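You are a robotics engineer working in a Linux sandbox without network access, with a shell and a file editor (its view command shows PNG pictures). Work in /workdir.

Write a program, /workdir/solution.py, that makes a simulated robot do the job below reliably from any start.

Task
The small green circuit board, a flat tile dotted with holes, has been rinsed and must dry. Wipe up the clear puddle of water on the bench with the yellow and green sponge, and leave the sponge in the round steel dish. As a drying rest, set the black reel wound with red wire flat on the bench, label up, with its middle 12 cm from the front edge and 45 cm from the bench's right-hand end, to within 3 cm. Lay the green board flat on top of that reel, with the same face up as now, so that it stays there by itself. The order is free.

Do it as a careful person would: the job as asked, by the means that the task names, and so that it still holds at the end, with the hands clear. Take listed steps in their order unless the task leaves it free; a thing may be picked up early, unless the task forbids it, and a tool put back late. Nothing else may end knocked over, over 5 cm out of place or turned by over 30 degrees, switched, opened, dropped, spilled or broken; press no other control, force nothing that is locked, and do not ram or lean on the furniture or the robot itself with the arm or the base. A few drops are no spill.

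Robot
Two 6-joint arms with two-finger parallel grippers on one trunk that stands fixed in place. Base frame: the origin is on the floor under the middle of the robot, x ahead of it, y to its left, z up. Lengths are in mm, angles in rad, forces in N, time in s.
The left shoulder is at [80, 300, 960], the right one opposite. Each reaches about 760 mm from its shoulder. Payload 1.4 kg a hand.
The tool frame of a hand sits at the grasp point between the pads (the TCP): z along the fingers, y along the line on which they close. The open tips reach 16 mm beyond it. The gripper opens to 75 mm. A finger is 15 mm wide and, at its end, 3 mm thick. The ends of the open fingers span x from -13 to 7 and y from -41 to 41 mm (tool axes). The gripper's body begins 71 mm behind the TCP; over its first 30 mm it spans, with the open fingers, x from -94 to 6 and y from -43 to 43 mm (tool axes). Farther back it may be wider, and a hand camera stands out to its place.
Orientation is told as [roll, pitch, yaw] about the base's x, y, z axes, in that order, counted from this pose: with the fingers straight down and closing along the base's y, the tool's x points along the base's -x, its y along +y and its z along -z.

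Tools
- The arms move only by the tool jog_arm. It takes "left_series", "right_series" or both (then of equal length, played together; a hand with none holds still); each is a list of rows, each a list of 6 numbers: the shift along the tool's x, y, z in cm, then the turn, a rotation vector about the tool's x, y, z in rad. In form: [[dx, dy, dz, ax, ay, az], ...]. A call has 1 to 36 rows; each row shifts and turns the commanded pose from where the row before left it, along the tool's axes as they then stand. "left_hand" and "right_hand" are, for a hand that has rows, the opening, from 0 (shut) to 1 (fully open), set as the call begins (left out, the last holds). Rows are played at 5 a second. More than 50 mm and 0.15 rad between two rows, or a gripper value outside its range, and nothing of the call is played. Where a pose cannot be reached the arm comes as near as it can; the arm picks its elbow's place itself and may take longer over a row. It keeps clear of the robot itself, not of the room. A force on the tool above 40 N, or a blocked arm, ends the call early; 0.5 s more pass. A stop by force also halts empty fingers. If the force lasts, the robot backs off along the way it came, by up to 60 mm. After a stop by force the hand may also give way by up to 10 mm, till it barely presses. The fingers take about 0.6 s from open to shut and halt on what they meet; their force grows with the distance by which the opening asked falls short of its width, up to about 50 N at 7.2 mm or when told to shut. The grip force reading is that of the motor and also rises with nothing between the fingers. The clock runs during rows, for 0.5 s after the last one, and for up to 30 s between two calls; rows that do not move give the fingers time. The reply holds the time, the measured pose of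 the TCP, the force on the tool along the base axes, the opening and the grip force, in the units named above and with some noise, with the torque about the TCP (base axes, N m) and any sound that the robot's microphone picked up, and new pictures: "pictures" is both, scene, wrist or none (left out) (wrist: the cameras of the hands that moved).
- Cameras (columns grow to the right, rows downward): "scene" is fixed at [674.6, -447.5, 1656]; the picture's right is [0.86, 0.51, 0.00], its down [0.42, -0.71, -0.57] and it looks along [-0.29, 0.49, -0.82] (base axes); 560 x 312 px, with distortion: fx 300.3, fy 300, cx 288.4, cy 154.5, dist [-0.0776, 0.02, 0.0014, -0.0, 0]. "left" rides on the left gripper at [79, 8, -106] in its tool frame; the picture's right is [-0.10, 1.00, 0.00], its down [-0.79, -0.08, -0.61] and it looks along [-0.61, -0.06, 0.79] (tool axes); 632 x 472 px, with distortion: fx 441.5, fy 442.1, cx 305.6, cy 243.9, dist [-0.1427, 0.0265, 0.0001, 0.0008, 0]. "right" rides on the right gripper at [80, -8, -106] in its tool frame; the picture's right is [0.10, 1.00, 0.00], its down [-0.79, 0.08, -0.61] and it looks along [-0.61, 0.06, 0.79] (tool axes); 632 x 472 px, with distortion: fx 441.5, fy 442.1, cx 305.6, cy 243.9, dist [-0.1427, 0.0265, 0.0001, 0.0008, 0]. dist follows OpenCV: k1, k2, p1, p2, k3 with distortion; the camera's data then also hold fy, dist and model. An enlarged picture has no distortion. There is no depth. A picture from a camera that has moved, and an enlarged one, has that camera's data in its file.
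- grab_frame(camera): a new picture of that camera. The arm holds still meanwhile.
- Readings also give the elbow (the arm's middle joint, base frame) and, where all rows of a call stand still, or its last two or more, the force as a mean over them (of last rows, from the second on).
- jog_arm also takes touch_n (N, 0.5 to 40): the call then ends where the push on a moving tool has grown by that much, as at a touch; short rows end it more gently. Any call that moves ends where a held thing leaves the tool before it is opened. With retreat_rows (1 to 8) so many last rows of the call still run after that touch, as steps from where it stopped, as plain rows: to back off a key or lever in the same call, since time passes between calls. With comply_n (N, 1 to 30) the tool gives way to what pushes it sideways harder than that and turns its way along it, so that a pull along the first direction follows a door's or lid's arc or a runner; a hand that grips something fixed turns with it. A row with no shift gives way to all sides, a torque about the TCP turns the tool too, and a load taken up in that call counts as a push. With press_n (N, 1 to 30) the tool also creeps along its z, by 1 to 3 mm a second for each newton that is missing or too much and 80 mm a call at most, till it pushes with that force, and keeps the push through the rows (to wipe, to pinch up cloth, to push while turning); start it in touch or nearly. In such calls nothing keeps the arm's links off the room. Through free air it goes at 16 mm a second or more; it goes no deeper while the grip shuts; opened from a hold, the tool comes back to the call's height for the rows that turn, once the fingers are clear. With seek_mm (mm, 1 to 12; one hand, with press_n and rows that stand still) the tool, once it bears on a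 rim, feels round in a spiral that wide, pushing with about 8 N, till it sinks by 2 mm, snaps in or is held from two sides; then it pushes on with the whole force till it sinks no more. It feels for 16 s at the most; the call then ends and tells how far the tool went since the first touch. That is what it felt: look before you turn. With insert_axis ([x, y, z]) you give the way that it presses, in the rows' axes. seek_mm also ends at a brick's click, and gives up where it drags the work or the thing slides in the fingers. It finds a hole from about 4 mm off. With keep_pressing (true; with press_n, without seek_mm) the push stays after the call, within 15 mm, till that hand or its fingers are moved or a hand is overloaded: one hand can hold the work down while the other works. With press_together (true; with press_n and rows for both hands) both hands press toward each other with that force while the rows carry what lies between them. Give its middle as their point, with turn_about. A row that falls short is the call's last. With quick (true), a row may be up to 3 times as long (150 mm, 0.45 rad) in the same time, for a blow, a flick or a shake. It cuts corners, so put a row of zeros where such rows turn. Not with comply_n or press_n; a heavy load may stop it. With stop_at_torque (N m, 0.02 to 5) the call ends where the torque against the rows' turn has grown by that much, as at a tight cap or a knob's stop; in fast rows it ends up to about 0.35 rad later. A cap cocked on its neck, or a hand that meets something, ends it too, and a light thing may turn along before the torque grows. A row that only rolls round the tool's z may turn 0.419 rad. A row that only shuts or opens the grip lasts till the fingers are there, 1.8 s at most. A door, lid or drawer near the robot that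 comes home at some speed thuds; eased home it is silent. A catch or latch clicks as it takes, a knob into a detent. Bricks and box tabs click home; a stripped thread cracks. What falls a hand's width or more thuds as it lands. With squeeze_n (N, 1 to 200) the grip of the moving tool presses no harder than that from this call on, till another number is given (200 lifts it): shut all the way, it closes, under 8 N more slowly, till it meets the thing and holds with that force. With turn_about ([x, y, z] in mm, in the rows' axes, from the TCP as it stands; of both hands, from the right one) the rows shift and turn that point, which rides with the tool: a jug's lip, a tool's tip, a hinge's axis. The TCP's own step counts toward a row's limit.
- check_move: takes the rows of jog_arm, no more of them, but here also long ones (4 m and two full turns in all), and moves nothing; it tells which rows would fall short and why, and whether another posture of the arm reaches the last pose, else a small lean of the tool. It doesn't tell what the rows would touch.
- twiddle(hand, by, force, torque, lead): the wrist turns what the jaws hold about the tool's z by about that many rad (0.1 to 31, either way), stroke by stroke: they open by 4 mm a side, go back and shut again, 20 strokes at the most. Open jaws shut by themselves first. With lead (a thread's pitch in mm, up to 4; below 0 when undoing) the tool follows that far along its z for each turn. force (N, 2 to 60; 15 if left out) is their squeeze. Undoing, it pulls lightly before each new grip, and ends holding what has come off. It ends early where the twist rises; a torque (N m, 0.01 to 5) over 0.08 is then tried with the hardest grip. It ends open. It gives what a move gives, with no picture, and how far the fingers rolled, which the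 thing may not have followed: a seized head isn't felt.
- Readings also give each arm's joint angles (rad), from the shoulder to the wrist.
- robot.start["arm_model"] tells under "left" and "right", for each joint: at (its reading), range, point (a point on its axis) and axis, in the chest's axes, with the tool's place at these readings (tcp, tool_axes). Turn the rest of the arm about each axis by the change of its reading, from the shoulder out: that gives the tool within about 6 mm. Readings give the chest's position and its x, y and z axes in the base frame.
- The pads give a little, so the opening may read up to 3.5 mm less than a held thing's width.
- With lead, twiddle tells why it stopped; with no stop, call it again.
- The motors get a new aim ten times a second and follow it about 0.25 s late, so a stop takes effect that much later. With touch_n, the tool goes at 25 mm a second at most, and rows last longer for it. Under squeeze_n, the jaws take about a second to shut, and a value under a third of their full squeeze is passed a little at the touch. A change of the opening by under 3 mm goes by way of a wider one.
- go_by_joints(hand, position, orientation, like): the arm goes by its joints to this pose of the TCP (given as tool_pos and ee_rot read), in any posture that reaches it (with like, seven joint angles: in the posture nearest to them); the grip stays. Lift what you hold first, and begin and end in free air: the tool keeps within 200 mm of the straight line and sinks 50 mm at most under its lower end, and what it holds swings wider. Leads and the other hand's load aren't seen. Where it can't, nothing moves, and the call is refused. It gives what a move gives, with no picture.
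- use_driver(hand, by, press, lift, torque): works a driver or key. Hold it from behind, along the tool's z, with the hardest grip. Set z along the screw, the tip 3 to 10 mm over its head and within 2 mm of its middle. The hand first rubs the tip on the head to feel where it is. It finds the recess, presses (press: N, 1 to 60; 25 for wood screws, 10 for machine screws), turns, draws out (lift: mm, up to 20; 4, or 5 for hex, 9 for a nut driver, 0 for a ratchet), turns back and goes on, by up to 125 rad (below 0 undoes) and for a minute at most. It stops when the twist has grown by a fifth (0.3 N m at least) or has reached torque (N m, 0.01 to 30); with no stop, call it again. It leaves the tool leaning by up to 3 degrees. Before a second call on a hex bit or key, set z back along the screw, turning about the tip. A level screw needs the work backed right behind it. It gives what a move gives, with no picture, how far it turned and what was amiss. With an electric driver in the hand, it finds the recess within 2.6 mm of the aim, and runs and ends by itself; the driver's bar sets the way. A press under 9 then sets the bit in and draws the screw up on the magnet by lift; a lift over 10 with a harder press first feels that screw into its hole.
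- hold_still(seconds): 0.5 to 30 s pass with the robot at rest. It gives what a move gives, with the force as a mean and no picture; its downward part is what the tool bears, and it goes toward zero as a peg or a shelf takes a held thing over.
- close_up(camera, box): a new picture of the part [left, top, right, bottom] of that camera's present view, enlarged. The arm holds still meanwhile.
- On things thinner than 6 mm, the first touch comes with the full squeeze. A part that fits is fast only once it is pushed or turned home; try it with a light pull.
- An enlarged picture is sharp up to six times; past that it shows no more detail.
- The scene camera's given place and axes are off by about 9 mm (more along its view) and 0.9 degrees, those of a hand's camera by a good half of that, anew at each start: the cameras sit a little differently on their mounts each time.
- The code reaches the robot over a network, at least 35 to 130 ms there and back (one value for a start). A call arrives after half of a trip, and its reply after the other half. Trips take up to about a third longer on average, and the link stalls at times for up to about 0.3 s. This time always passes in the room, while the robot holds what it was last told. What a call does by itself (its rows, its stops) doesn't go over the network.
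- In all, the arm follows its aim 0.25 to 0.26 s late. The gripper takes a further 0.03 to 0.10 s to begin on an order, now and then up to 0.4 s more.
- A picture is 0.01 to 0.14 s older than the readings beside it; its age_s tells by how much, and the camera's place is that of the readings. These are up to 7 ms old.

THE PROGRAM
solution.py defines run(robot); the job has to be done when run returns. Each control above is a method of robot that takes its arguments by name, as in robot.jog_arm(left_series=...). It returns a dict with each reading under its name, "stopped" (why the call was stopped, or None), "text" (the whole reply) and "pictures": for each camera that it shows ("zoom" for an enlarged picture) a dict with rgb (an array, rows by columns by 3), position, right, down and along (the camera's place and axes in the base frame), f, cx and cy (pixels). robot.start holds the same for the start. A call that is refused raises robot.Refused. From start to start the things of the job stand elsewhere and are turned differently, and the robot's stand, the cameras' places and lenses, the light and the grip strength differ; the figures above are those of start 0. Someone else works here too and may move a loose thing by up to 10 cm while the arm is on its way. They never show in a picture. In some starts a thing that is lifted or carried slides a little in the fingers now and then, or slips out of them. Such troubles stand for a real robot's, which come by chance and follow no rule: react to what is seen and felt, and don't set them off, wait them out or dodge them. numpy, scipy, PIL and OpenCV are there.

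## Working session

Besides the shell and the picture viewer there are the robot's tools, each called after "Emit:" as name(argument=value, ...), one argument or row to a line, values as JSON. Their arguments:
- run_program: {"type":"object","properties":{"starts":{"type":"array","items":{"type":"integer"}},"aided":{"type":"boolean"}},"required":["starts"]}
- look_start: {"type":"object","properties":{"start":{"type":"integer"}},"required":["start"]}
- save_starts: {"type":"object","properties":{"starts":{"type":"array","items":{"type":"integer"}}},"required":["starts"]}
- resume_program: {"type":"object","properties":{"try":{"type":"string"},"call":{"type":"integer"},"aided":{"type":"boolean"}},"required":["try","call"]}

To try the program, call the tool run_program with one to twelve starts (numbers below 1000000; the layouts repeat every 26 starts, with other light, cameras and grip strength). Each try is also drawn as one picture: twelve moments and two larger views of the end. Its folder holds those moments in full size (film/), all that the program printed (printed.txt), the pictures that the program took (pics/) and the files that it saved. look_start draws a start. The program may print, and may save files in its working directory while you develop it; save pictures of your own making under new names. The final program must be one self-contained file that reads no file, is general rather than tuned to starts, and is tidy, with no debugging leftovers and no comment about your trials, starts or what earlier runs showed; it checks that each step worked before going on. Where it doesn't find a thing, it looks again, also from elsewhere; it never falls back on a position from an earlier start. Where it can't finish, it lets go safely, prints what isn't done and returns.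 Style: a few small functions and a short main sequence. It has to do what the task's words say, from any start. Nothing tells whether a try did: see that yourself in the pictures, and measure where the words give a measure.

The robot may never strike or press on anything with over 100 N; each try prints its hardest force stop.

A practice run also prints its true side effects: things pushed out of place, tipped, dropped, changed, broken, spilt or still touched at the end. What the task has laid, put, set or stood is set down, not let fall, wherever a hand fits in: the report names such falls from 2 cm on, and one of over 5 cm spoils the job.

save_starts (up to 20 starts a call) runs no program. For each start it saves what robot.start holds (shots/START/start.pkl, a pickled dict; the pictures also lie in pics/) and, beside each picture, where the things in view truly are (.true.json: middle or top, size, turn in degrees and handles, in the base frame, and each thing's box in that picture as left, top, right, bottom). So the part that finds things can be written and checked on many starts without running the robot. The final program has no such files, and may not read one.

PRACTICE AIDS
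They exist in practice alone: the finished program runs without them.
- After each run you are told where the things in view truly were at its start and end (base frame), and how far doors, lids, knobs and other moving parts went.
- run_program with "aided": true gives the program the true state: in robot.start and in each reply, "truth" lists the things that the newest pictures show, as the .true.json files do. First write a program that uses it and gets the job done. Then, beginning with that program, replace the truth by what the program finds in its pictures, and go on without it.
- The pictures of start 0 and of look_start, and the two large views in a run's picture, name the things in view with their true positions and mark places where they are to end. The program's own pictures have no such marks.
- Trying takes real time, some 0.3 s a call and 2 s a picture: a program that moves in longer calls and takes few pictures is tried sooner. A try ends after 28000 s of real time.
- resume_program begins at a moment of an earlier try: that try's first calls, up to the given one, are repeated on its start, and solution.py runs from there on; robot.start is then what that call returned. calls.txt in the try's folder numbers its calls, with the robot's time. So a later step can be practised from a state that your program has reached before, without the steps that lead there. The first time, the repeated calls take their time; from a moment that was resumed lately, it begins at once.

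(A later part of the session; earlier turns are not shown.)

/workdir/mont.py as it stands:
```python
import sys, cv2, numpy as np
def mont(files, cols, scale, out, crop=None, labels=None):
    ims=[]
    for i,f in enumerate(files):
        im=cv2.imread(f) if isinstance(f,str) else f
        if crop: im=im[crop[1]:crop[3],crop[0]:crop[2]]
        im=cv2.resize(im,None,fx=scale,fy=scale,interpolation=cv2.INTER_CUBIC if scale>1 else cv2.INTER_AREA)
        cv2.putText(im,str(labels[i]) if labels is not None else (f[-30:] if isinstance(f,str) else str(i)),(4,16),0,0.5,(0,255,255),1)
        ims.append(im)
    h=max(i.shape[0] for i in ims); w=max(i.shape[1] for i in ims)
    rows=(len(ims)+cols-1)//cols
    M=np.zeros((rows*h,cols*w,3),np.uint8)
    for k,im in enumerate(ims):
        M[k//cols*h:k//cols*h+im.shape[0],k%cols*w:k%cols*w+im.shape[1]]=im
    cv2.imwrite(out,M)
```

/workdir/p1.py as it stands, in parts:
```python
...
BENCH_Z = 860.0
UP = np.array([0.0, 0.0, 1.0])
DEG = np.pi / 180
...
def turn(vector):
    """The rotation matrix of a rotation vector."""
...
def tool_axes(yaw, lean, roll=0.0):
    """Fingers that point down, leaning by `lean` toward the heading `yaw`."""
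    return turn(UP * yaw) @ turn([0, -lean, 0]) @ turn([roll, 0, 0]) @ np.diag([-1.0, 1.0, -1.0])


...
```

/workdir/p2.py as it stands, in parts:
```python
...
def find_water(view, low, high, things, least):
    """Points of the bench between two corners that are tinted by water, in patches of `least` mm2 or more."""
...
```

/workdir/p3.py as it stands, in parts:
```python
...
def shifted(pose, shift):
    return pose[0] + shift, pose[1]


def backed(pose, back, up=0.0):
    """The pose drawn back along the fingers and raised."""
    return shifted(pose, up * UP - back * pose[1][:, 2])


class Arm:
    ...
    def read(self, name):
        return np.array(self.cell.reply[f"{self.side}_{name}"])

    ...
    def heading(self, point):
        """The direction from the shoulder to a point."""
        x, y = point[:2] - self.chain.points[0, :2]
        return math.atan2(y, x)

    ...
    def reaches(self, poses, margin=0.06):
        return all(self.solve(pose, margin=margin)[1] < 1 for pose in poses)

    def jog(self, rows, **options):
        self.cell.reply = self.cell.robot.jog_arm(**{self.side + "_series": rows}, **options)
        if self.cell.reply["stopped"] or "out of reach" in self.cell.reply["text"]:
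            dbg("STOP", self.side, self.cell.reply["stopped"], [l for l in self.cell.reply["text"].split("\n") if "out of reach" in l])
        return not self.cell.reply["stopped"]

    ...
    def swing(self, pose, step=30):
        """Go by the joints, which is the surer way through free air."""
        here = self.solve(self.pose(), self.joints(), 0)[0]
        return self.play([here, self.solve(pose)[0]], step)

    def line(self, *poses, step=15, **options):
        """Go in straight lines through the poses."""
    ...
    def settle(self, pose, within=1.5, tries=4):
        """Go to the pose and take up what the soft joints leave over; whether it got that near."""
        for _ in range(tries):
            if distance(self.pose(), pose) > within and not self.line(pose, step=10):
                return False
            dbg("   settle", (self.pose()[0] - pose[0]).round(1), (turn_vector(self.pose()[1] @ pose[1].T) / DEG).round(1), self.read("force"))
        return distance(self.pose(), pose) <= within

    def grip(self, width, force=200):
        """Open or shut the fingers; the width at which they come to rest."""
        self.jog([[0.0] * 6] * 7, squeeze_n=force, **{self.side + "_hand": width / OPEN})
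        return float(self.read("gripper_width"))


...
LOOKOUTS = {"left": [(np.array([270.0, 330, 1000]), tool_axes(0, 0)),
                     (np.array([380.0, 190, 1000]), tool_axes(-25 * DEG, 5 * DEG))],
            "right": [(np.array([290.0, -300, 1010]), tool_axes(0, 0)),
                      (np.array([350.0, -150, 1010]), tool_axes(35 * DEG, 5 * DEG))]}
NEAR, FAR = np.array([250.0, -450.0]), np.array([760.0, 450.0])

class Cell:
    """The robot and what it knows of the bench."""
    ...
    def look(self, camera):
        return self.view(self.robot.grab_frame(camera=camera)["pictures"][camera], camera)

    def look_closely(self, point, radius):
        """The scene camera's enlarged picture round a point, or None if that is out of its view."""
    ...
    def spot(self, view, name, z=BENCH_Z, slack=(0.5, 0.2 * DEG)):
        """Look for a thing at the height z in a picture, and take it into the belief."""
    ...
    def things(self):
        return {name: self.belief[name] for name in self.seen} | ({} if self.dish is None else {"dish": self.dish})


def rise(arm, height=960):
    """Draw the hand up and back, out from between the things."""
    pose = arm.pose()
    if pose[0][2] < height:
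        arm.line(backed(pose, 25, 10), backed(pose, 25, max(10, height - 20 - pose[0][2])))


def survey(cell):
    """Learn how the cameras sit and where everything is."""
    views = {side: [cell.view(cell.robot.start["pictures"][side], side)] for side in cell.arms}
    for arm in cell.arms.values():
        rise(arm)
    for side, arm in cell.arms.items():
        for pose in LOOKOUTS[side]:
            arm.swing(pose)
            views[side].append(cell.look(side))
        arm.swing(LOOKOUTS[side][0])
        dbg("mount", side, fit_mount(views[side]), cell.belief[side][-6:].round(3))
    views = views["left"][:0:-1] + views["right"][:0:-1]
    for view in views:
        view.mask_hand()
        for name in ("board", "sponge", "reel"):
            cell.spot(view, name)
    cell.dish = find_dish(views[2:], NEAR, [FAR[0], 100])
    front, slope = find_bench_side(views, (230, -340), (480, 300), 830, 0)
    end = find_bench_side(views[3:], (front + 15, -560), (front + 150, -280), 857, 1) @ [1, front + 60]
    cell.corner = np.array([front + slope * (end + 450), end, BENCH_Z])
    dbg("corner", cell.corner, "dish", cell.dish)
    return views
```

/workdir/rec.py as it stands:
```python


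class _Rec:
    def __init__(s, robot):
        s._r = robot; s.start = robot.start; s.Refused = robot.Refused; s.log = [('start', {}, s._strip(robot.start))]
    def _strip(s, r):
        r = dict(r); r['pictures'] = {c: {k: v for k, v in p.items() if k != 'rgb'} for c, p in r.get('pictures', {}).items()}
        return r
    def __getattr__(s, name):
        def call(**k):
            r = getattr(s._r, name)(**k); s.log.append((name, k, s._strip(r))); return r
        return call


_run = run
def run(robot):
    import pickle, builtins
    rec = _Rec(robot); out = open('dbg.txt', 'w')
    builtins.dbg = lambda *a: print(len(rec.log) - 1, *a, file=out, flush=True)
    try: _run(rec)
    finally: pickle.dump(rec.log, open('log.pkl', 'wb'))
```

```bash
cd /workdir && cat runs/006_start0/dbg.txt | cut -c1-170; ls runs/006_start0/pics/*.png
```

```text
7 mount left True [ 6.087e+00 -7.058e+00 -8.884e+00  2.000e-03  2.000e-03 -2.000e-03]
12 mount right True [ 6.631e+00  1.528e+00 -8.186e+00 -0.000e+00  2.000e-03 -3.000e-03]
12 board left share 1.00 strain 0.4 vis 90 rms 0.11 [520.017  86.391 859.99    1.552   0.     -0.     -0.   ]
12 spot board left [519.98  86.36 859.99   1.55]
12 sponge left share 0.33 strain 0.2 vis 90 rms 0.11 [ 4.86401e+02  1.20600e+02  8.59994e+02  1.55000e+00 -0.00000e+00
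 -0.00000e+00 -1.00000e-03]
12 spot sponge left None
12 reel left share 0.31 strain 0.1 vis 71 rms 0.90 [ 6.88974e+02 -7.21050e+01  8.60015e+02  0.00000e+00 -0.00000e+00
  0.00000e+00  1.00000e-03]
12 reel left share 1.00 strain 2.4 vis 69 rms 0.11 [ 4.83035e+02  2.08316e+02  8.59879e+02  0.00000e+00  0.00000e+00
  1.00000e-03 -1.20000e-02]
12 spot reel left [483.02 208.31 859.88   0.  ]
12 board left share 0.22 strain 9.0 vis 90 rms 0.53 [ 6.19472e+02  2.08037e+02  8.59759e+02  1.26000e-01  0.00000e+00
  2.00000e-03 -4.00000e-03]
12 board left share 0.37 strain 0.1 vis 90 rms 0.16 [593.446 321.716 859.999   1.531   0.     -0.     -0.   ]
12 board left share 0.37 strain 0.1 vis 90 rms 0.12 [593.448 321.814 859.999   1.53    0.     -0.     -0.   ]
12 spot board left None
12 spot sponge left None
12 reel left share 0.63 strain 9.2 vis 41 rms 0.30 [ 4.79379e+02  2.05647e+02  8.59772e+02  0.00000e+00  0.00000e+00
  2.00000e-03 -2.40000e-02]
12 reel left share 0.63 strain 9.2 vis 41 rms 0.29 [ 4.79512e+02  2.06307e+02  8.59774e+02 -0.00000e+00  0.00000e+00
  1.00000e-03 -2.40000e-02]
12 spot reel left None
12 board right share 0.61 strain 1.3 vis 90 rms 0.12 [485.167 -42.242 860.019   2.586   0.      0.      0.   ]
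12 board right share 0.62 strain 0.6 vis 90 rms 0.14 [515.244  11.929 860.023   2.566  -0.      0.      0.   ]
12 board right share 0.43 strain 0.3 vis 28 rms 0.13 [ 5.01981e+02  8.90930e+01  8.59998e+02 -1.40000e-02  0.00000e+00
 -0.00000e+00 -0.00000e+00]
12 spot board right None
12 sponge right share 1.00 strain 3.4 vis 90 rms 0.01 [ 4.87611e+02 -2.98070e+01  8.59951e+02  1.01700e+00  1.00000e-03
 -0.00000e+00 -1.20000e-02]
12 spot sponge right [487.57 -29.79 859.95   1.02]
12 reel right share 0.35 strain 0.4 vis 86 rms 0.63 [ 7.04888e+02 -1.96390e+01  8.59999e+02 -0.00000e+00  1.00000e-03
  1.00000e-03 -0.00000e+00]
12 spot reel right None
12 board right share 0.54 strain 0.3 vis 68 rms 0.15 [ 4.8848e+02 -3.3472e+01  8.6000e+02  2.5820e+00  0.0000e+00  1.0000e-03
 -0.0000e+00]
12 board right share 0.55 strain 0.1 vis 67 rms 0.13 [519.148  16.483 860.01    2.57    0.     -0.      0.   ]
12 spot board right None
12 sponge right share 0.92 strain 1.2 vis 60 rms 0.14 [ 4.79205e+02 -2.82260e+01  8.59960e+02  1.02400e+00  0.00000e+00
  1.00000e-03 -1.00000e-02]
12 spot sponge right [491.27 -33.14 859.82   0.98]
12 spot reel right None
12 dish [ 452.5 -237.5  902. ] [0.57, 0.39] second 0.32
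12 side 0 306 0.019999999999999962 362 1288 638.0
12 side 1 -401 -0.06 31 58 60.0
12 corner [ 306.74411069 -422.45967742  860.        ] dish [ 452.5 -237.5  860.     0. ]
12 water [381. 119. 860.] 3285.0 step 0.052 other 0.00
14 sponge right share 0.92 strain 3.2 vis 90 rms 0.08 [ 4.89224e+02 -3.17720e+01  8.60091e+02  9.85000e-01  1.00000e-03
 -0.00000e+00  1.30000e-02]
14 spot sponge right [489.01 -32.28 860.14   0.99]
15    settle [3.2 0.9 5.4] [ 0.3 -0.7  0.2] [-1.  -0.8  0.8]
16    settle [ 1.2  0.3 -0.9] [ 0.3 -0.1  0.3] [0.4 0.2 1.8]
17    settle [-0.2  0.6 -1.8] [0.1 0.1 0.3] [-0.9 -1.   0.4]
18    settle [-0.7  0.1 -2. ] [0.  0.3 0.2] [-2.5 -1.4 -0.4]
19 sponge right share 0.80 strain 1.7 vis 90 rms 0.07 [ 4.89313e+02 -3.22890e+01  8.60124e+02  9.90000e-01  1.00000e-03
  0.00000e+00  1.20000e-02]
19 spot sponge right [489.06 -32.68 860.23   0.99]
20    settle [-0.  -1.6  3.3] [ 0.3 -0.2 -0. ] [-0.9 -1.7  0.5]
21    settle [-1.3 -0.7 -2.5] [-0.3  0.1 -0.1] [-2.5 -1.4  0.1]
22    settle [ 0.4  0.4 -1.3] [-0.3  0.1 -0. ] [-5.  -2.9 -1.8]
22    settle [ 0.4  0.4 -1.3] [-0.3  0.1 -0. ] [-5.  -2.9 -1.8]
23    settle [-3.6  0.3 -0.4] [-0.4  0.3  0.2] [-4.4 -3.2 -1. ]
24    settle [1.3 0.8 0.3] [ 0.1 -0.1 -0. ] [-5.  -3.1 -0.7]
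25    settle [1.7 1.3 0.6] [ 0.2 -0.2 -0. ] [-1.9 -0.4  0. ]
26    settle [ 0.7  1.  -0.6] [ 0.1 -0.   0.1] [3.9 1.  1.2]
27 sponge right share 0.68 strain 2.8 vis 72 rms 0.08 [ 4.89766e+02 -3.48840e+01  8.60203e+02  9.77000e-01  0.00000e+00
 -2.00000e-03  1.40000e-02]
27 sponge right share 0.68 strain 2.8 vis 72 rms 0.08 [ 4.89782e+02 -3.49240e+01  8.60202e+02  9.77000e-01  0.00000e+00
 -2.00000e-03  1.40000e-02]
27 sponge right share 0.29 strain 28.0 vis 90 rms 0.23 [ 5.94515e+02  1.45828e+02  8.59583e+02  1.19400e+00 -6.00000e-03
  1.00000e-03 -3.30000e-02]
27 spot sponge right None
29 grip 3 60.7 2.1
31 grip 8 55.5 4.5
33 grip 15 41.4 8.5
35 grip 30 20.7 27.1
37 grip 25.2
39 lifted 40.0 [-3.6 -2.5 -2.7]
39 reach True True
42    settle [1.3 0.9 6. ] [ 0.2 -0.4  0. ] [2.8 2.7 0.9]
43    settle [-0.2 -0.7  0.1] [ 0.3 -0.2 -0.3] [2.2 2.5 1.7]
44    settle [-0.2 -0.8 -0.2] [ 0.1 -0.2 -0.2] [-2.4 -3.6 -1.1]
44    settle [-0.2 -0.8 -0.2] [ 0.1 -0.2 -0.2] [-2.4 -3.6 -1.1]
46 down 4 [-0.9 -1.1  7. ] [-2.4 -2.7 -0.3]
47 down 2 [-0.6 -0.3  3.1] [-1.8 -3.   0.6]
48 down 0 [-0.   0.4  2. ] [-1.7 -2.5  1.9]
49 down -2 [1.6 2.2 0.8] [-2.5 -1.3  2.8]
50 down -4 [ 1.6  3.5 -1.7] [1.7 0.7 4.5]
52 stroke [-2.1 -3.5 -1.8] [-5.7 -7.5  1.7] 37.7
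55 left over []
58    settle [ 1.5 -0.2  4.3] [ 0.4 -0.6 -0.1] [-0.1  0.9  1.1]
59    settle [ 0.5 -0.3 -0.9] [ 0.2  0.1 -0.1] [0.7 0.6 0.9]
59    settle [ 0.5 -0.3 -0.9] [ 0.2  0.1 -0.1] [0.7 0.6 0.9]
59    settle [ 0.5 -0.3 -0.9] [ 0.2  0.1 -0.1] [0.7 0.6 0.9]
62    settle [2.9 0.6 2.5] [ 0.2 -0.3 -0.1] [-0.2 -0.4  2.4]
63    settle [2.4 0.  1.1] [ 0.1 -0.4 -0.1] [1.8 0.1 3.8]
64    settle [ 2.3 -0.1  0.1] [-0.  -0.6  0.2] [-0.4  0.5  2.5]
65    settle [1.9 0.5 0.4] [-0.  -0.5  0.3] [1.2 0.4 1.2]
66 down 4 [1.7 0.8 9.2] [ 0.5 -0.8  3.8]
67 down 2 [2.5 0.3 8.6] [2.  0.  7.7]
68 down 0 [ 2.6 -0.7  7.9] [-4.1 -0.4 11.2]
69 down -2 [ 2.7 -0.7  7.5] [-3.7 -0.1 14.9]
runs/006_start0/pics/000_left.png
runs/006_start0/pics/000_right.png
runs/006_start0/pics/000_scene.png
runs/006_start0/pics/005_left.png
runs/006_start0/pics/007_left.png
runs/006_start0/pics/011_right.png
runs/006_start0/pics/013_right.png
runs/006_start0/pics/017_right.png
runs/006_start0/pics/022_right.png
runs/006_start0/pics/032_right.png
runs/006_start0/pics/033_zoom.png
runs/006_start0/pics/035_right.png
runs/006_start0/pics/038_right.png
runs/006_start0/pics/040_right.png
runs/006_start0/pics/042_right.png
runs/006_start0/pics/046_right.png
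runs/006_start0/pics/053_left.png
runs/006_start0/pics/060_left.png
runs/006_start0/pics/063_left.png
runs/006_start0/pics/065_left.png
runs/006_start0/pics/066_zoom.png
runs/006_start0/pics/071_right.png
runs/006_start0/pics/072_zoom.png
runs/006_start0/pics/085_right.png
runs/006_start0/pics/086_zoom.png
```

View /workdir/runs/006_start0/film.png

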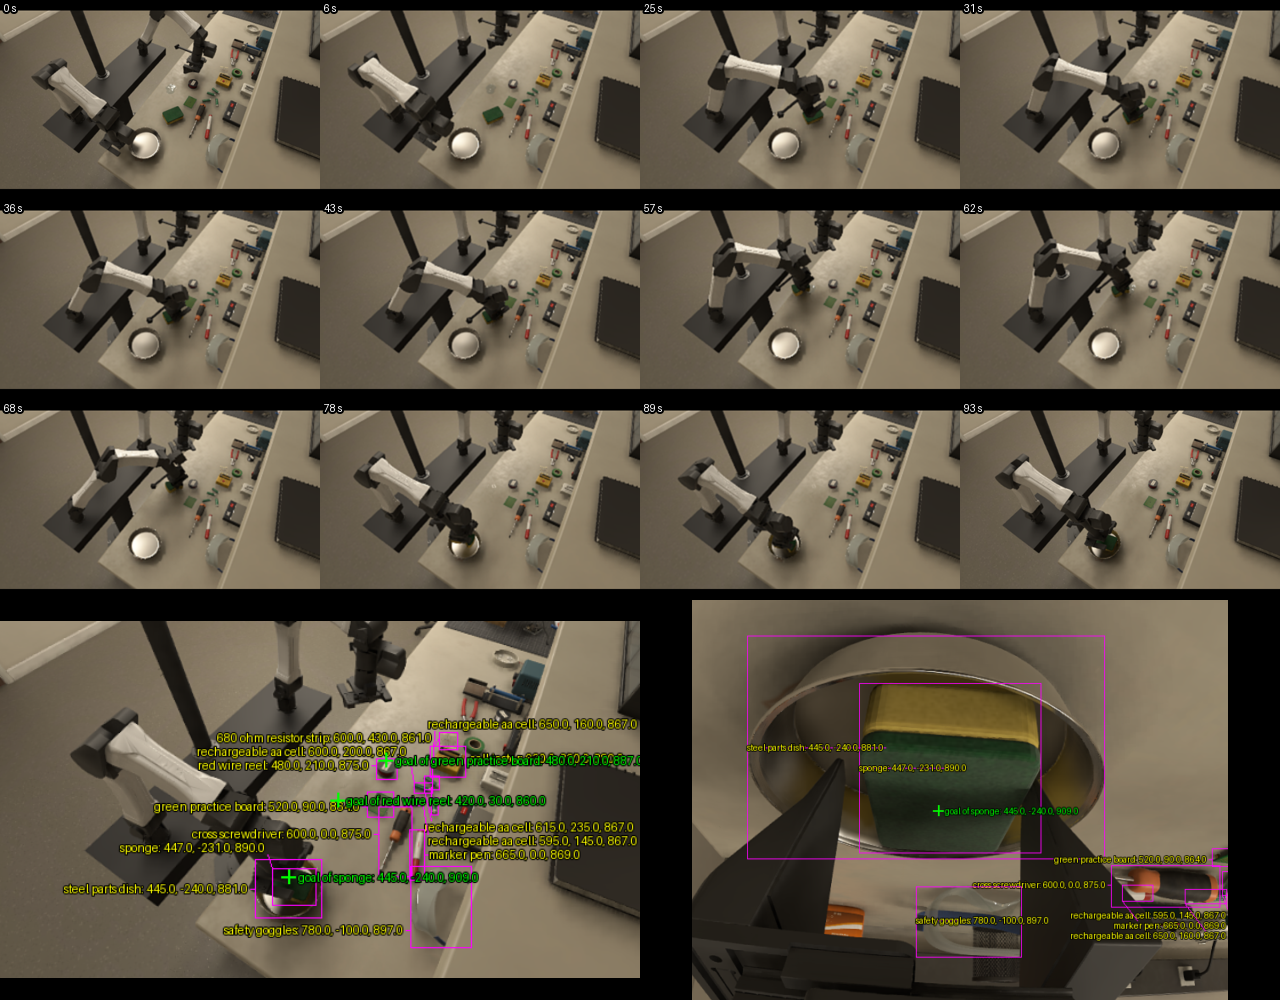

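```bash
cd /workdir && python -c "
from mont import *
p='runs/006_start0/pics/'
mont([p+x+'.png' for x in '017_right 032_right 033_zoom 035_right 040_right 046_right 053_left 060_left 063_left 065_left 066_zoom 071_right 072_zoom 085_right 086_zoom 007_left'.split()],4,0.75,'v/a.png')"
```

```text
(no output)
```

View /workdir/v/a.png

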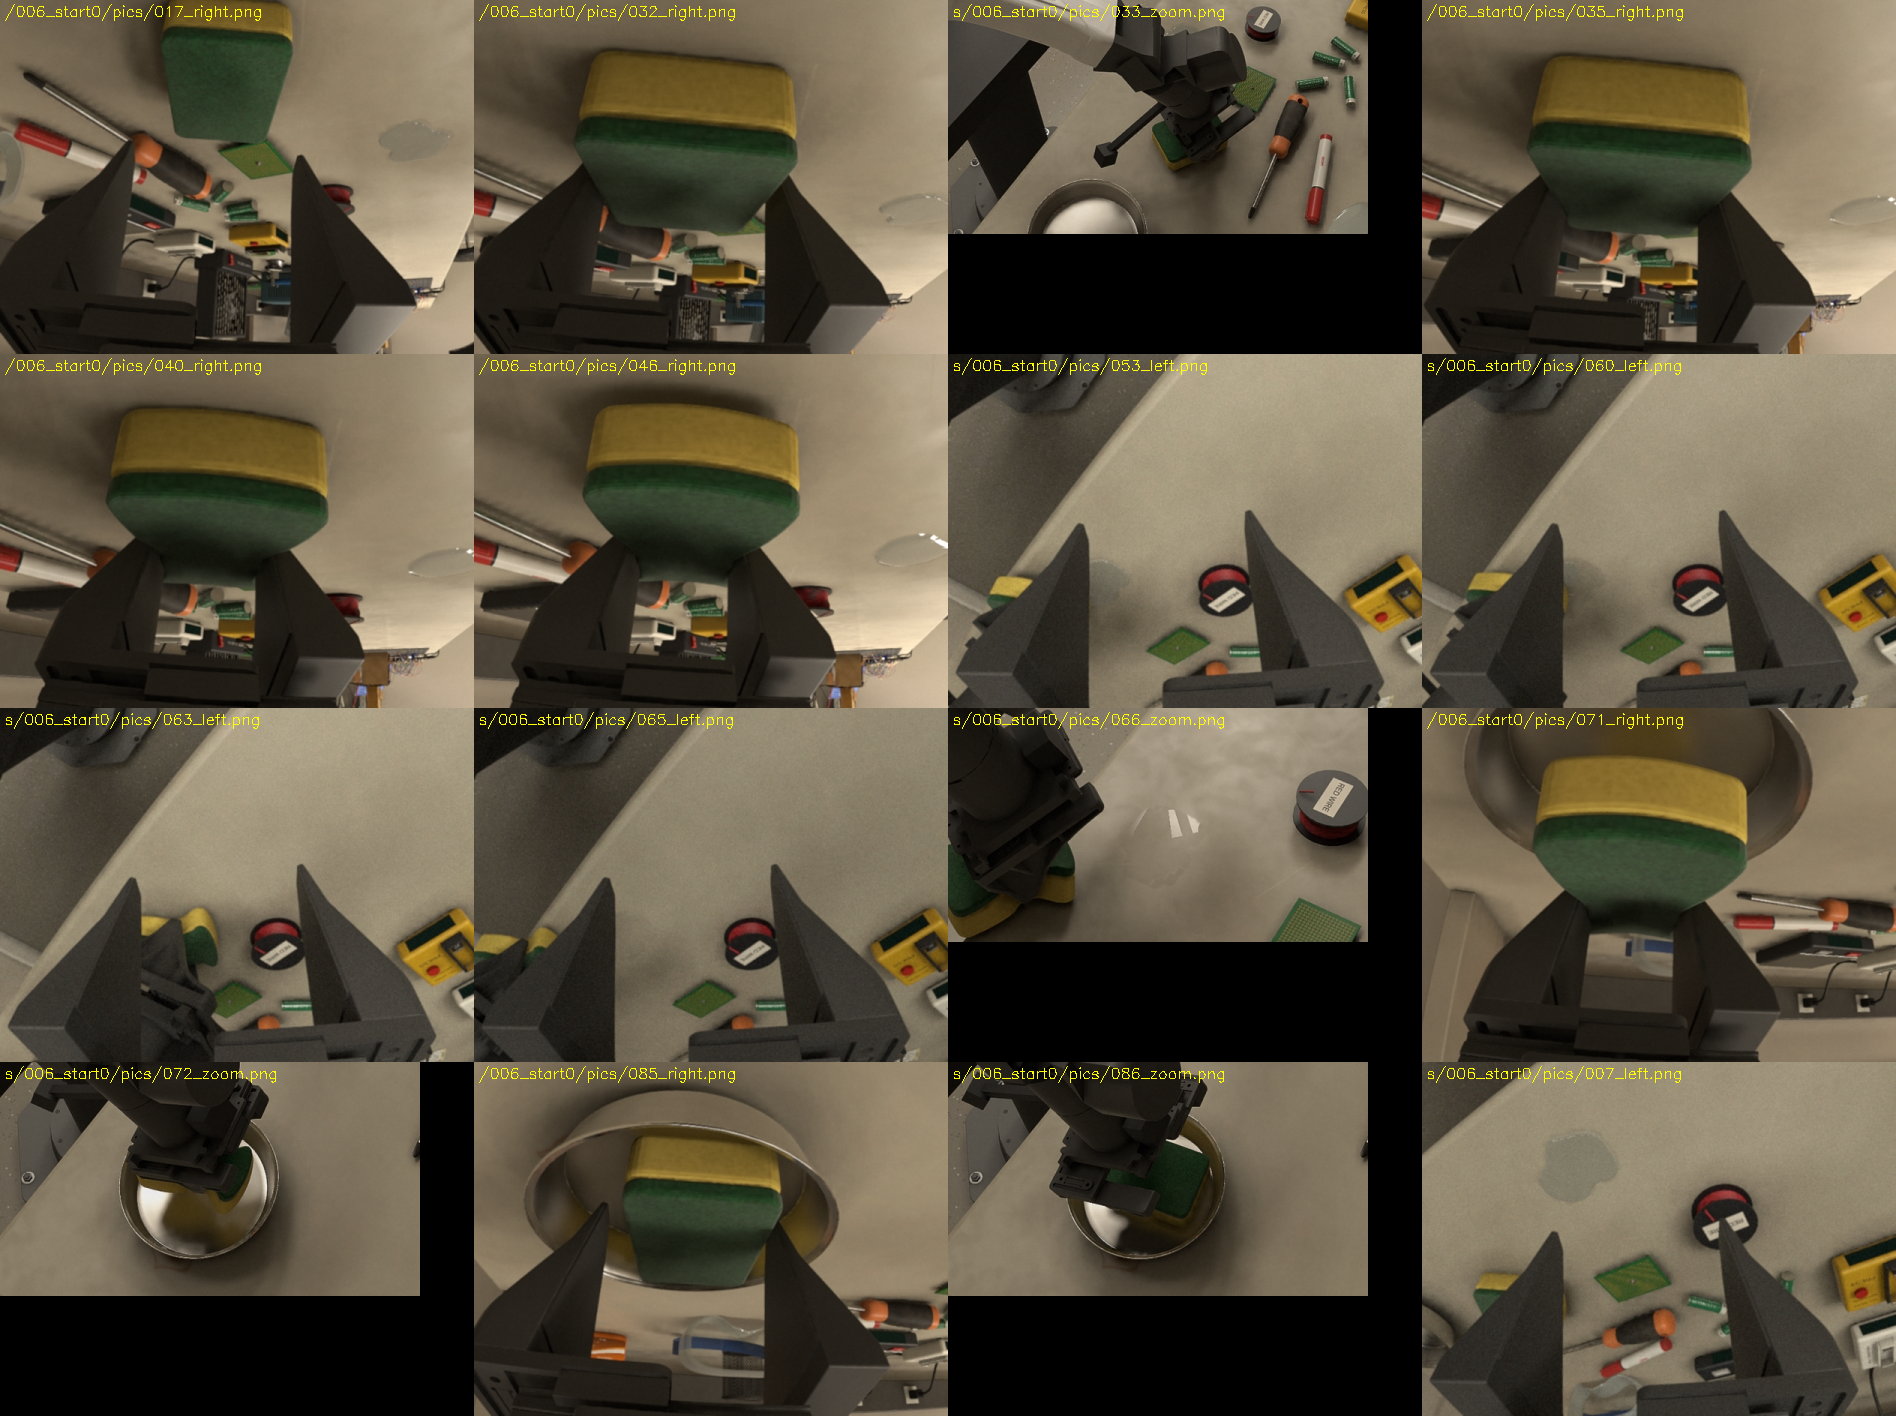

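```bash
cd /workdir && python - <<'E'
s=open('p3.py').read()
s=s.replace('''def survey(cell):''','''def face(arm, point, away=260):
    """Bring the hand's camera to where it sees a point well, clear of the fingers."""
    for lean in np.arange(0, 56, 5) * DEG:
        axes = tool_axes(arm.heading(point), lean)
        pose = point - axes @ (CAMERA + away * np.array([-0.35, 0, 0.94])), axes
        if pose[0][2] > BENCH_Z + 75 and arm.reaches([pose]):
            rise(arm)
            return arm.swing(pose)
    return False


def survey(cell):''')
s=s.replace('''NEAR, FAR =''','''CAMERA = np.array([79.0, 0, -106])
NEAR, FAR =''')
open('p3.py','w').write(s)
s=open('rec.py').read()
s=s.replace("    rec = _Rec(robot)","    np.set_printoptions(linewidth=200, suppress=True)\n    rec = _Rec(robot)")
open('rec.py','w').write(s)
E
cat > e1.py <<'E'


def run(robot):
    cell = Cell(robot)
    views = survey(cell)
    water = find_water(views[0], cell.corner[:2] + [10, 100], cell.corner[:2] + [280, 800], cell.things(), 300)[0]
    arm = cell.arms["right"]; left = cell.arms["left"]; far = cell.corner[0] > 380; lean = (44 if far else 30) * DEG
    face(arm, cell.belief["sponge"][:3]); cell.spot(cell.look("right"), "sponge"); cell.spot(cell.look("right"), "board")
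    if far:
        s = cell.belief["sponge"].copy(); h = arm.heading(s); need = (h - s[3] + np.pi / 2) % np.pi - np.pi / 2
        need = np.clip(need, -0.9, 0.9); L = 42 * DEG
        p = s[:3] + 39 * UP - 4 * turn(UP * h)[:, 0]
        a = p, tool_axes(h - need / 2, L); b = p - 40 * turn(UP * h)[:, 0], tool_axes(h + need / 2, L)
        dbg("drag", need, arm.reaches([a]), arm.reaches([b]))
        arm.swing(shifted(a, 40 * UP)); arm.grip(42); arm.settle(shifted(a, 20 * UP), 3); arm.settle(a, 3, 2); cell.look("right"); cell.look_closely(p, 100)
        arm.line(b, step=10); dbg("dragged", arm.pose()[0] - b[0], arm.read("force")); cell.look("right"); cell.look_closely(p, 100)
        arm.line(shifted(b, 40 * UP)); arm.grip(75)
        face(arm, b[0] - 39 * UP); cell.spot(cell.look("right"), "sponge"); dbg("moved", cell.belief["sponge"] - s, b[0] - a[0], need)
    def grasp():
        s = cell.belief["sponge"]; yaw = (s[3] + np.pi / 2 - 0.5) % np.pi - np.pi / 2 + 0.5
        return np.r_[s[:2], BENCH_Z + 25] - turn(UP * yaw)[:, 0] * (12 if far else 0), tool_axes(yaw, lean)
    arm.swing(backed(grasp(), 45, 15)); cell.spot(cell.look("right"), "sponge")
    arm.settle(backed(grasp(), 30), 2.5); arm.settle(grasp(), 2.5)
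    dbg("grip", arm.grip(0, 8), arm.grip(0, 8))
    arm.line(shifted(arm.pose(), 20 * UP)); cell.look("right"); dbg("lifted", arm.read("gripper_width"), arm.read("force"))
    c = water.mean(0); yaw = arm.heading(c); R = tool_axes(yaw, lean); d, e = turn(UP * yaw).T[:2]
    m = c + 25 * UP - d * (12 if far else 0); a = (m - 35 * e, R); b = (m + 35 * e, R)
    dbg("reach", arm.reaches([a]), arm.reaches([b]))
    for k in range(3):
        left.swing(LOOKOUTS["left"][0])
        arm.line(shifted(a, 20 * UP)); arm.settle(shifted(a, 2 * UP), 2.5)
        down = (R.T @ -UP).tolist()
        arm.jog([[0.0] * 6] * 5, press_n=3 + k, insert_axis=down); dbg("pressed", (arm.pose()[0] - a[0]).round(1), arm.read("force")); cell.look_closely(c, 90)
        here = arm.pose()
        arm.line(shifted(here, 70 * e), here, step=10, press_n=3 + k, insert_axis=down); dbg("stroke", (arm.pose()[0] - a[0]).round(1), arm.read("force"), arm.read("gripper_width"), cell.reply["text"][:200])
        cell.look("right")
        arm.line(shifted(a, 25 * UP), shifted(a, 25 * UP - 120 * d))
        face(left, c, 240)
        v = cell.look("left"); w = find_water(v, c[:2] - 90, c[:2] + 90, {}, 30); dbg("left over", [len(p) for p in w])
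        cell.look_closely(c, 90)
    left.swing(LOOKOUTS["left"][0])
    D = cell.dish; yaw = arm.heading(D); p = (D[:3] + 26 * UP - turn(UP * yaw)[:, 0] * (12 if far else 0), tool_axes(yaw, lean))
    arm.line(shifted(arm.pose(), 40 * UP), shifted(p, 60 * UP)); arm.settle(shifted(p, 55 * UP)); cell.look("right"); cell.look_closely(D[:3], 120)
    arm.settle(shifted(p, 25 * UP))
    for dz in (10, 4, 0, -2):
        arm.line(shifted(p, dz * UP)); dbg("down", dz, (arm.pose()[0] - p[0]).round(1), arm.read("force"))
    cell.look_closely(D[:3], 120)
    arm.grip(75); rise(arm); face(arm, D[:3]); cell.look("right"); cell.look_closely(D[:3], 120)
E
cat p1.py p2.py p3.py e1.py rec.py > solution.py; python -c "import solution"
```

```text
(no output)
```

Emit:
run_program(
  starts=[0,2],
  aided=true,
)

```text
start 0: the program ran to its end; ended at 126 s after 85 calls; force stops 0; side effects: none; picture: runs/007_start0/film.png
truly, at the start (base frame, mm): sponge middle [482.0, -38.0, 876.0]; steel parts dish middle [446.0, -239.0, 881.0], turned 70.0 degrees; red wire reel middle [480.0, 210.0, 875.0], turned -90.0 degrees; green practice board middle [520.0, 90.0, 864.0], turned -90.0 degrees; rechargeable aa cell middle [600.0, 200.0, 867.0], turned 8.0 degrees; rechargeable aa cell middle [615.0, 235.0, 867.0], turned -18.0 degrees; cell tester middle [630.0, 330.0, 880.0], turned -90.0 degrees; 680 ohm resistor strip middle [600.0, 430.0, 861.0], turned -73.0 degrees; rechargeable aa cell middle [595.0, 145.0, 867.0], turned 40.0 degrees; rechargeable aa cell middle [650.0, 160.0, 867.0], turned -65.0 degrees; insulating tape middle [680.0, 440.0, 869.0], turned -90.0 degrees; cross screwdriver middle [600.0, 0.0, 875.0], turned -85.0 degrees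; scale power button middle [727.0, 170.0, 888.0], slid to -0.0 (shut 0.0, open 2.0); pliers middle [613.0, 578.0, 868.0], turned -80.0 degrees; scale tare button middle [727.0, 110.0, 888.0], slid to -0.0 (shut 0.0, open 2.0); cell charger middle [790.0, 330.0, 881.0], turned -90.0 degrees
truly, at the end (base frame, mm): sponge middle [453.0, -234.0, 890.0]; steel parts dish middle [446.0, -239.0, 881.0], turned 70.0 degrees; red wire reel middle [480.0, 210.0, 875.0], turned -90.0 degrees; lab bench top top [450.0, 350.0, 860.0], turned -90.0 degrees; green practice board middle [520.0, 90.0, 864.0], turned -90.0 degrees; cross screwdriver middle [600.0, 0.0, 875.0], turned -85.0 degrees; marker pen middle [665.0, 0.0, 869.0], turned -76.0 degrees; safety goggles middle [780.0, -100.0, 897.0], turned -90.0 degrees; 680 ohm resistor strip middle [600.0, 430.0, 861.0], turned -73.0 degrees; rechargeable aa cell middle [600.0, 200.0, 867.0], turned 8.0 degrees; rechargeable aa cell middle [615.0, 235.0, 867.0], turned -18.0 degrees; cell tester middle [630.0, 330.0, 880.0], turned -90.0 degrees; rechargeable aa cell middle [595.0, 145.0, 867.0], turned 40.0 degrees; rechargeable aa cell middle [650.0, 160.0, 867.0], turned -65.0 degrees; insulating tape middle [680.0, 440.0, 869.0], turned -90.0 degrees; pliers middle [613.0, 578.0, 868.0], turned -80.0 degrees
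truly, parts that move: scale power button slides from 0 (shut) to 2 (open) mm: -0 at the start, -0 to -0 on the way, -0 at the end; scale tare button slides from 0 (shut) to 2 (open) mm: -0 at the start, -0 to -0 on the way, -0 at the end; tester spring contact slides from 0 (shut) to 5 (open) mm: -0 at the start, -0 to -0 on the way, -0 at the end; cell test button slides from 0 (shut) to 2 (open) mm: -0 at the start, -0 to -0 on the way, -0 at the end

start 2: the program ran to its end; ended at 177 s after 111 calls; force stops 0; side effects: parts dish was pushed out of place; picture: runs/007_start2/film.png
truly, at the start (base frame, mm): sponge middle [609.0, -47.0, 876.0]; steel parts dish middle [460.0, -112.0, 881.0], turned -5.0 degrees; red wire reel middle [580.0, 260.0, 875.0], turned -90.0 degrees; green practice board middle [620.0, 140.0, 864.0], turned -90.0 degrees; rechargeable aa cell middle [700.0, 250.0, 867.0], turned 8.0 degrees; rechargeable aa cell middle [695.0, 195.0, 867.0], turned 40.0 degrees; rechargeable aa cell middle [715.0, 285.0, 867.0], turned -18.0 degrees; rechargeable aa cell middle [750.0, 210.0, 867.0], turned -65.0 degrees; cross screwdriver middle [700.0, 50.0, 875.0], turned -85.0 degrees; scale power button middle [827.0, 220.0, 888.0], slid to -0.0 (shut 0.0, open 2.0); marker pen middle [765.0, 50.0, 869.0], turned -76.0 degrees
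truly, at the end (base frame, mm): sponge middle [464.0, -70.0, 876.0]; steel parts dish middle [518.0, -220.0, 881.0], turned 5.0 degrees; red wire reel middle [580.0, 260.0, 875.0], turned -90.0 degrees; lab bench top top [550.0, 400.0, 860.0], turned -90.0 degrees; green practice board middle [620.0, 140.0, 864.0], turned -90.0 degrees; cross screwdriver middle [700.0, 50.0, 875.0], turned -85.0 degrees; marker pen middle [765.0, 50.0, 869.0], turned -76.0 degrees; safety goggles middle [880.0, -50.0, 897.0], turned -90.0 degrees; rechargeable aa cell middle [695.0, 195.0, 867.0], turned 40.0 degrees
truly, parts that move: scale power button slides from 0 (shut) to 2 (open) mm: -0 at the start, -0 to -0 on the way, -0 at the end; cell test button slides from 0 (shut) to 2 (open) mm: -0 at the start, -0 to -0 on the way, -0 at the end; scale tare button slides from 0 (shut) to 2 (open) mm: -0 at the start, -0 to -0 on the way, -0 at the end; tester spring contact slides from 0 (shut) to 5 (open) mm: -0 at the start, -0 to -0 on the way, -0 at the end; top pedestal drawer slides from 0 (shut) to 455 (open) mm: 0 at the start, 0 to 0 on the way, 0 at the end; flux remover bottle trigger turns from 0 (shut) to 20 (open) degrees: -0 at the start, -0 to -0 on the way, -0 at the end
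```

```bash
cd /workdir && for s in 0 2; do grep -v "share\|settle" runs/007_start$s/dbg.txt | grep -v "^12 spot\|^left_\|^right_\|^$" | cut -c1-150; done; python -c "
from mont import *
import glob
for s in (0,2):
    f=sorted(glob.glob(f'runs/007_start{s}/pics/*.png'))[10:]
    mont(f,5,0.6,f'v/b{s}.png',labels=[x[-13:] for x in f])"
```

```text
7 mount left True [ 6.073 -7.056 -8.951  0.002  0.002 -0.001]
12 mount right True [ 6.631  1.528 -8.186 -0.     0.002 -0.003]
12 dish [ 453.75 -237.5   902.  ] [0.58, 0.37] second 0.33
12 side 0 307 0.019999999999999962 382 1292 638.0
12 side 1 -401 -0.06 31 60 60.0
12 corner [ 307.00870311 -422.45967742  860.        ] dish [ 453.75 -237.5   860.      0.  ]
12 water [381. 119. 860.] 3305.25 step 0.052 other 0.00
14 spot sponge right [490.76 -34.51 860.04   0.98]
15 spot board right None
17 spot sponge right [490.38 -34.78 860.23   0.98]
24 grip 52.2 52.2
26 lifted 52.2 [-2.9 -0.8 -1.1]
26 reach True True
31 pressed [ 0.8  3.  -0.7] [1.5 0.8 4.2]
33 stroke [-3.4 19.7 -2.5] [-3.9 -0.9  4.2] 48.5 clock: 53.3
37 left over []
44 pressed [ 1.5  2.2 -0.1] [-0.6 -0.3  3.4]
46 stroke [-7.9 23.3 -2.5] [-5.6 -2.6  5.4] 45.5 clock: 74.0
50 left over []
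57 pressed [ 1.5  2.5 -1.1] [0.6 0.  5.2]
59 stroke [-14.2  26.2  -2.2] [-4.1  0.4  6.1] 42.9 clock: 94.9
63 left over []
75 down 10 [ 3.1  0.5 16.2] [-4.1 -0.8  1.1]
76 down 4 [ 5.5  0.9 11.7] [-0.7 -0.9  5.8]
77 down 0 [6.3 0.1 8.7] [ 1.  -0.6  7.2]
78 down -2 [6.4 0.3 7.9] [-1.3 -0.3 11.5]
7 mount left True [ 1.747 -1.653  0.628 -0.     0.002 -0.01 ]
12 mount right False [0. 0. 0. 0. 0. 0.]
12 dish [ 465. -115.  902.] [0.63, 0.25] second 0.38
12 side 0 404 -2.7755575615628914e-17 577 2530 638.0
12 side 1 -372 -0.005000000000000025 68 82 134.0
12 corner [ 403.62696665 -374.50305378  860.        ] dish [ 465. -115.  860.    0.]
12 water [485. 170. 860.] 3273.75 step 0.053 other 0.04
14 spot sponge right [616.81 -51.11 860.02   1.46]
15 spot board right [627.44 137.12 860.1    1.57]
15 drag -0.9 True True
25 dragged [16.13840433  3.56994244  9.53441839] [3.3 1.9 1.7]
32 spot sponge right None
32 moved [0. 0. 0. 0.] [-36.52811755 -16.30020331   0.        ] -0.9
34 spot sponge right [579.63 -78.62 860.01   0.59]
44 grip 26.5 26.5
46 lifted 23.2 [-1.2 -2.4  5.5]
46 reach True True
53 pressed [2.6 1.  9.5] [-2.9 -8.2  8.3]
55 stroke [-26.5  32.1  10.2] [-4.1 -1.9  5.2] 20.2 clock: 94.4
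59 water [487. 226. 860.] 3597.75 step 0.005 other 0.09
59 left over []
67 pressed [3.3 1.5 9.1] [-5.4 -7.6  7.8]
69 stroke [-14.4  25.6  10. ] [-4.4 -2.6  7. ] 16.9 clock: 117.1
73 water [486. 217. 860.] 6277.5 step 0.008 other 0.15
73 left over []
81 pressed [3.5 1.4 8.7] [ -7.2 -10.1   8.5]
83 stroke [-12.3  22.8   9.1] [-4.1 -2.7  7.6] 16.9 clock: 139.8
87 water [487. 216. 860.] 6979.5 step 0.011 other 0.16
87 left over []
101 down 10 [ 4.6  2.2 18.5] [-1.1  0.5  5. ]
102 down 4 [ 5.6  3.  15.4] [-4.7  0.   7.3]
103 down 0 [ 7.3  4.7 13.3] [-3.7 -0.6 10.4]
104 down -2 [ 8.3  6.1 10.6] [-3.5 -0.6 13.8]
```

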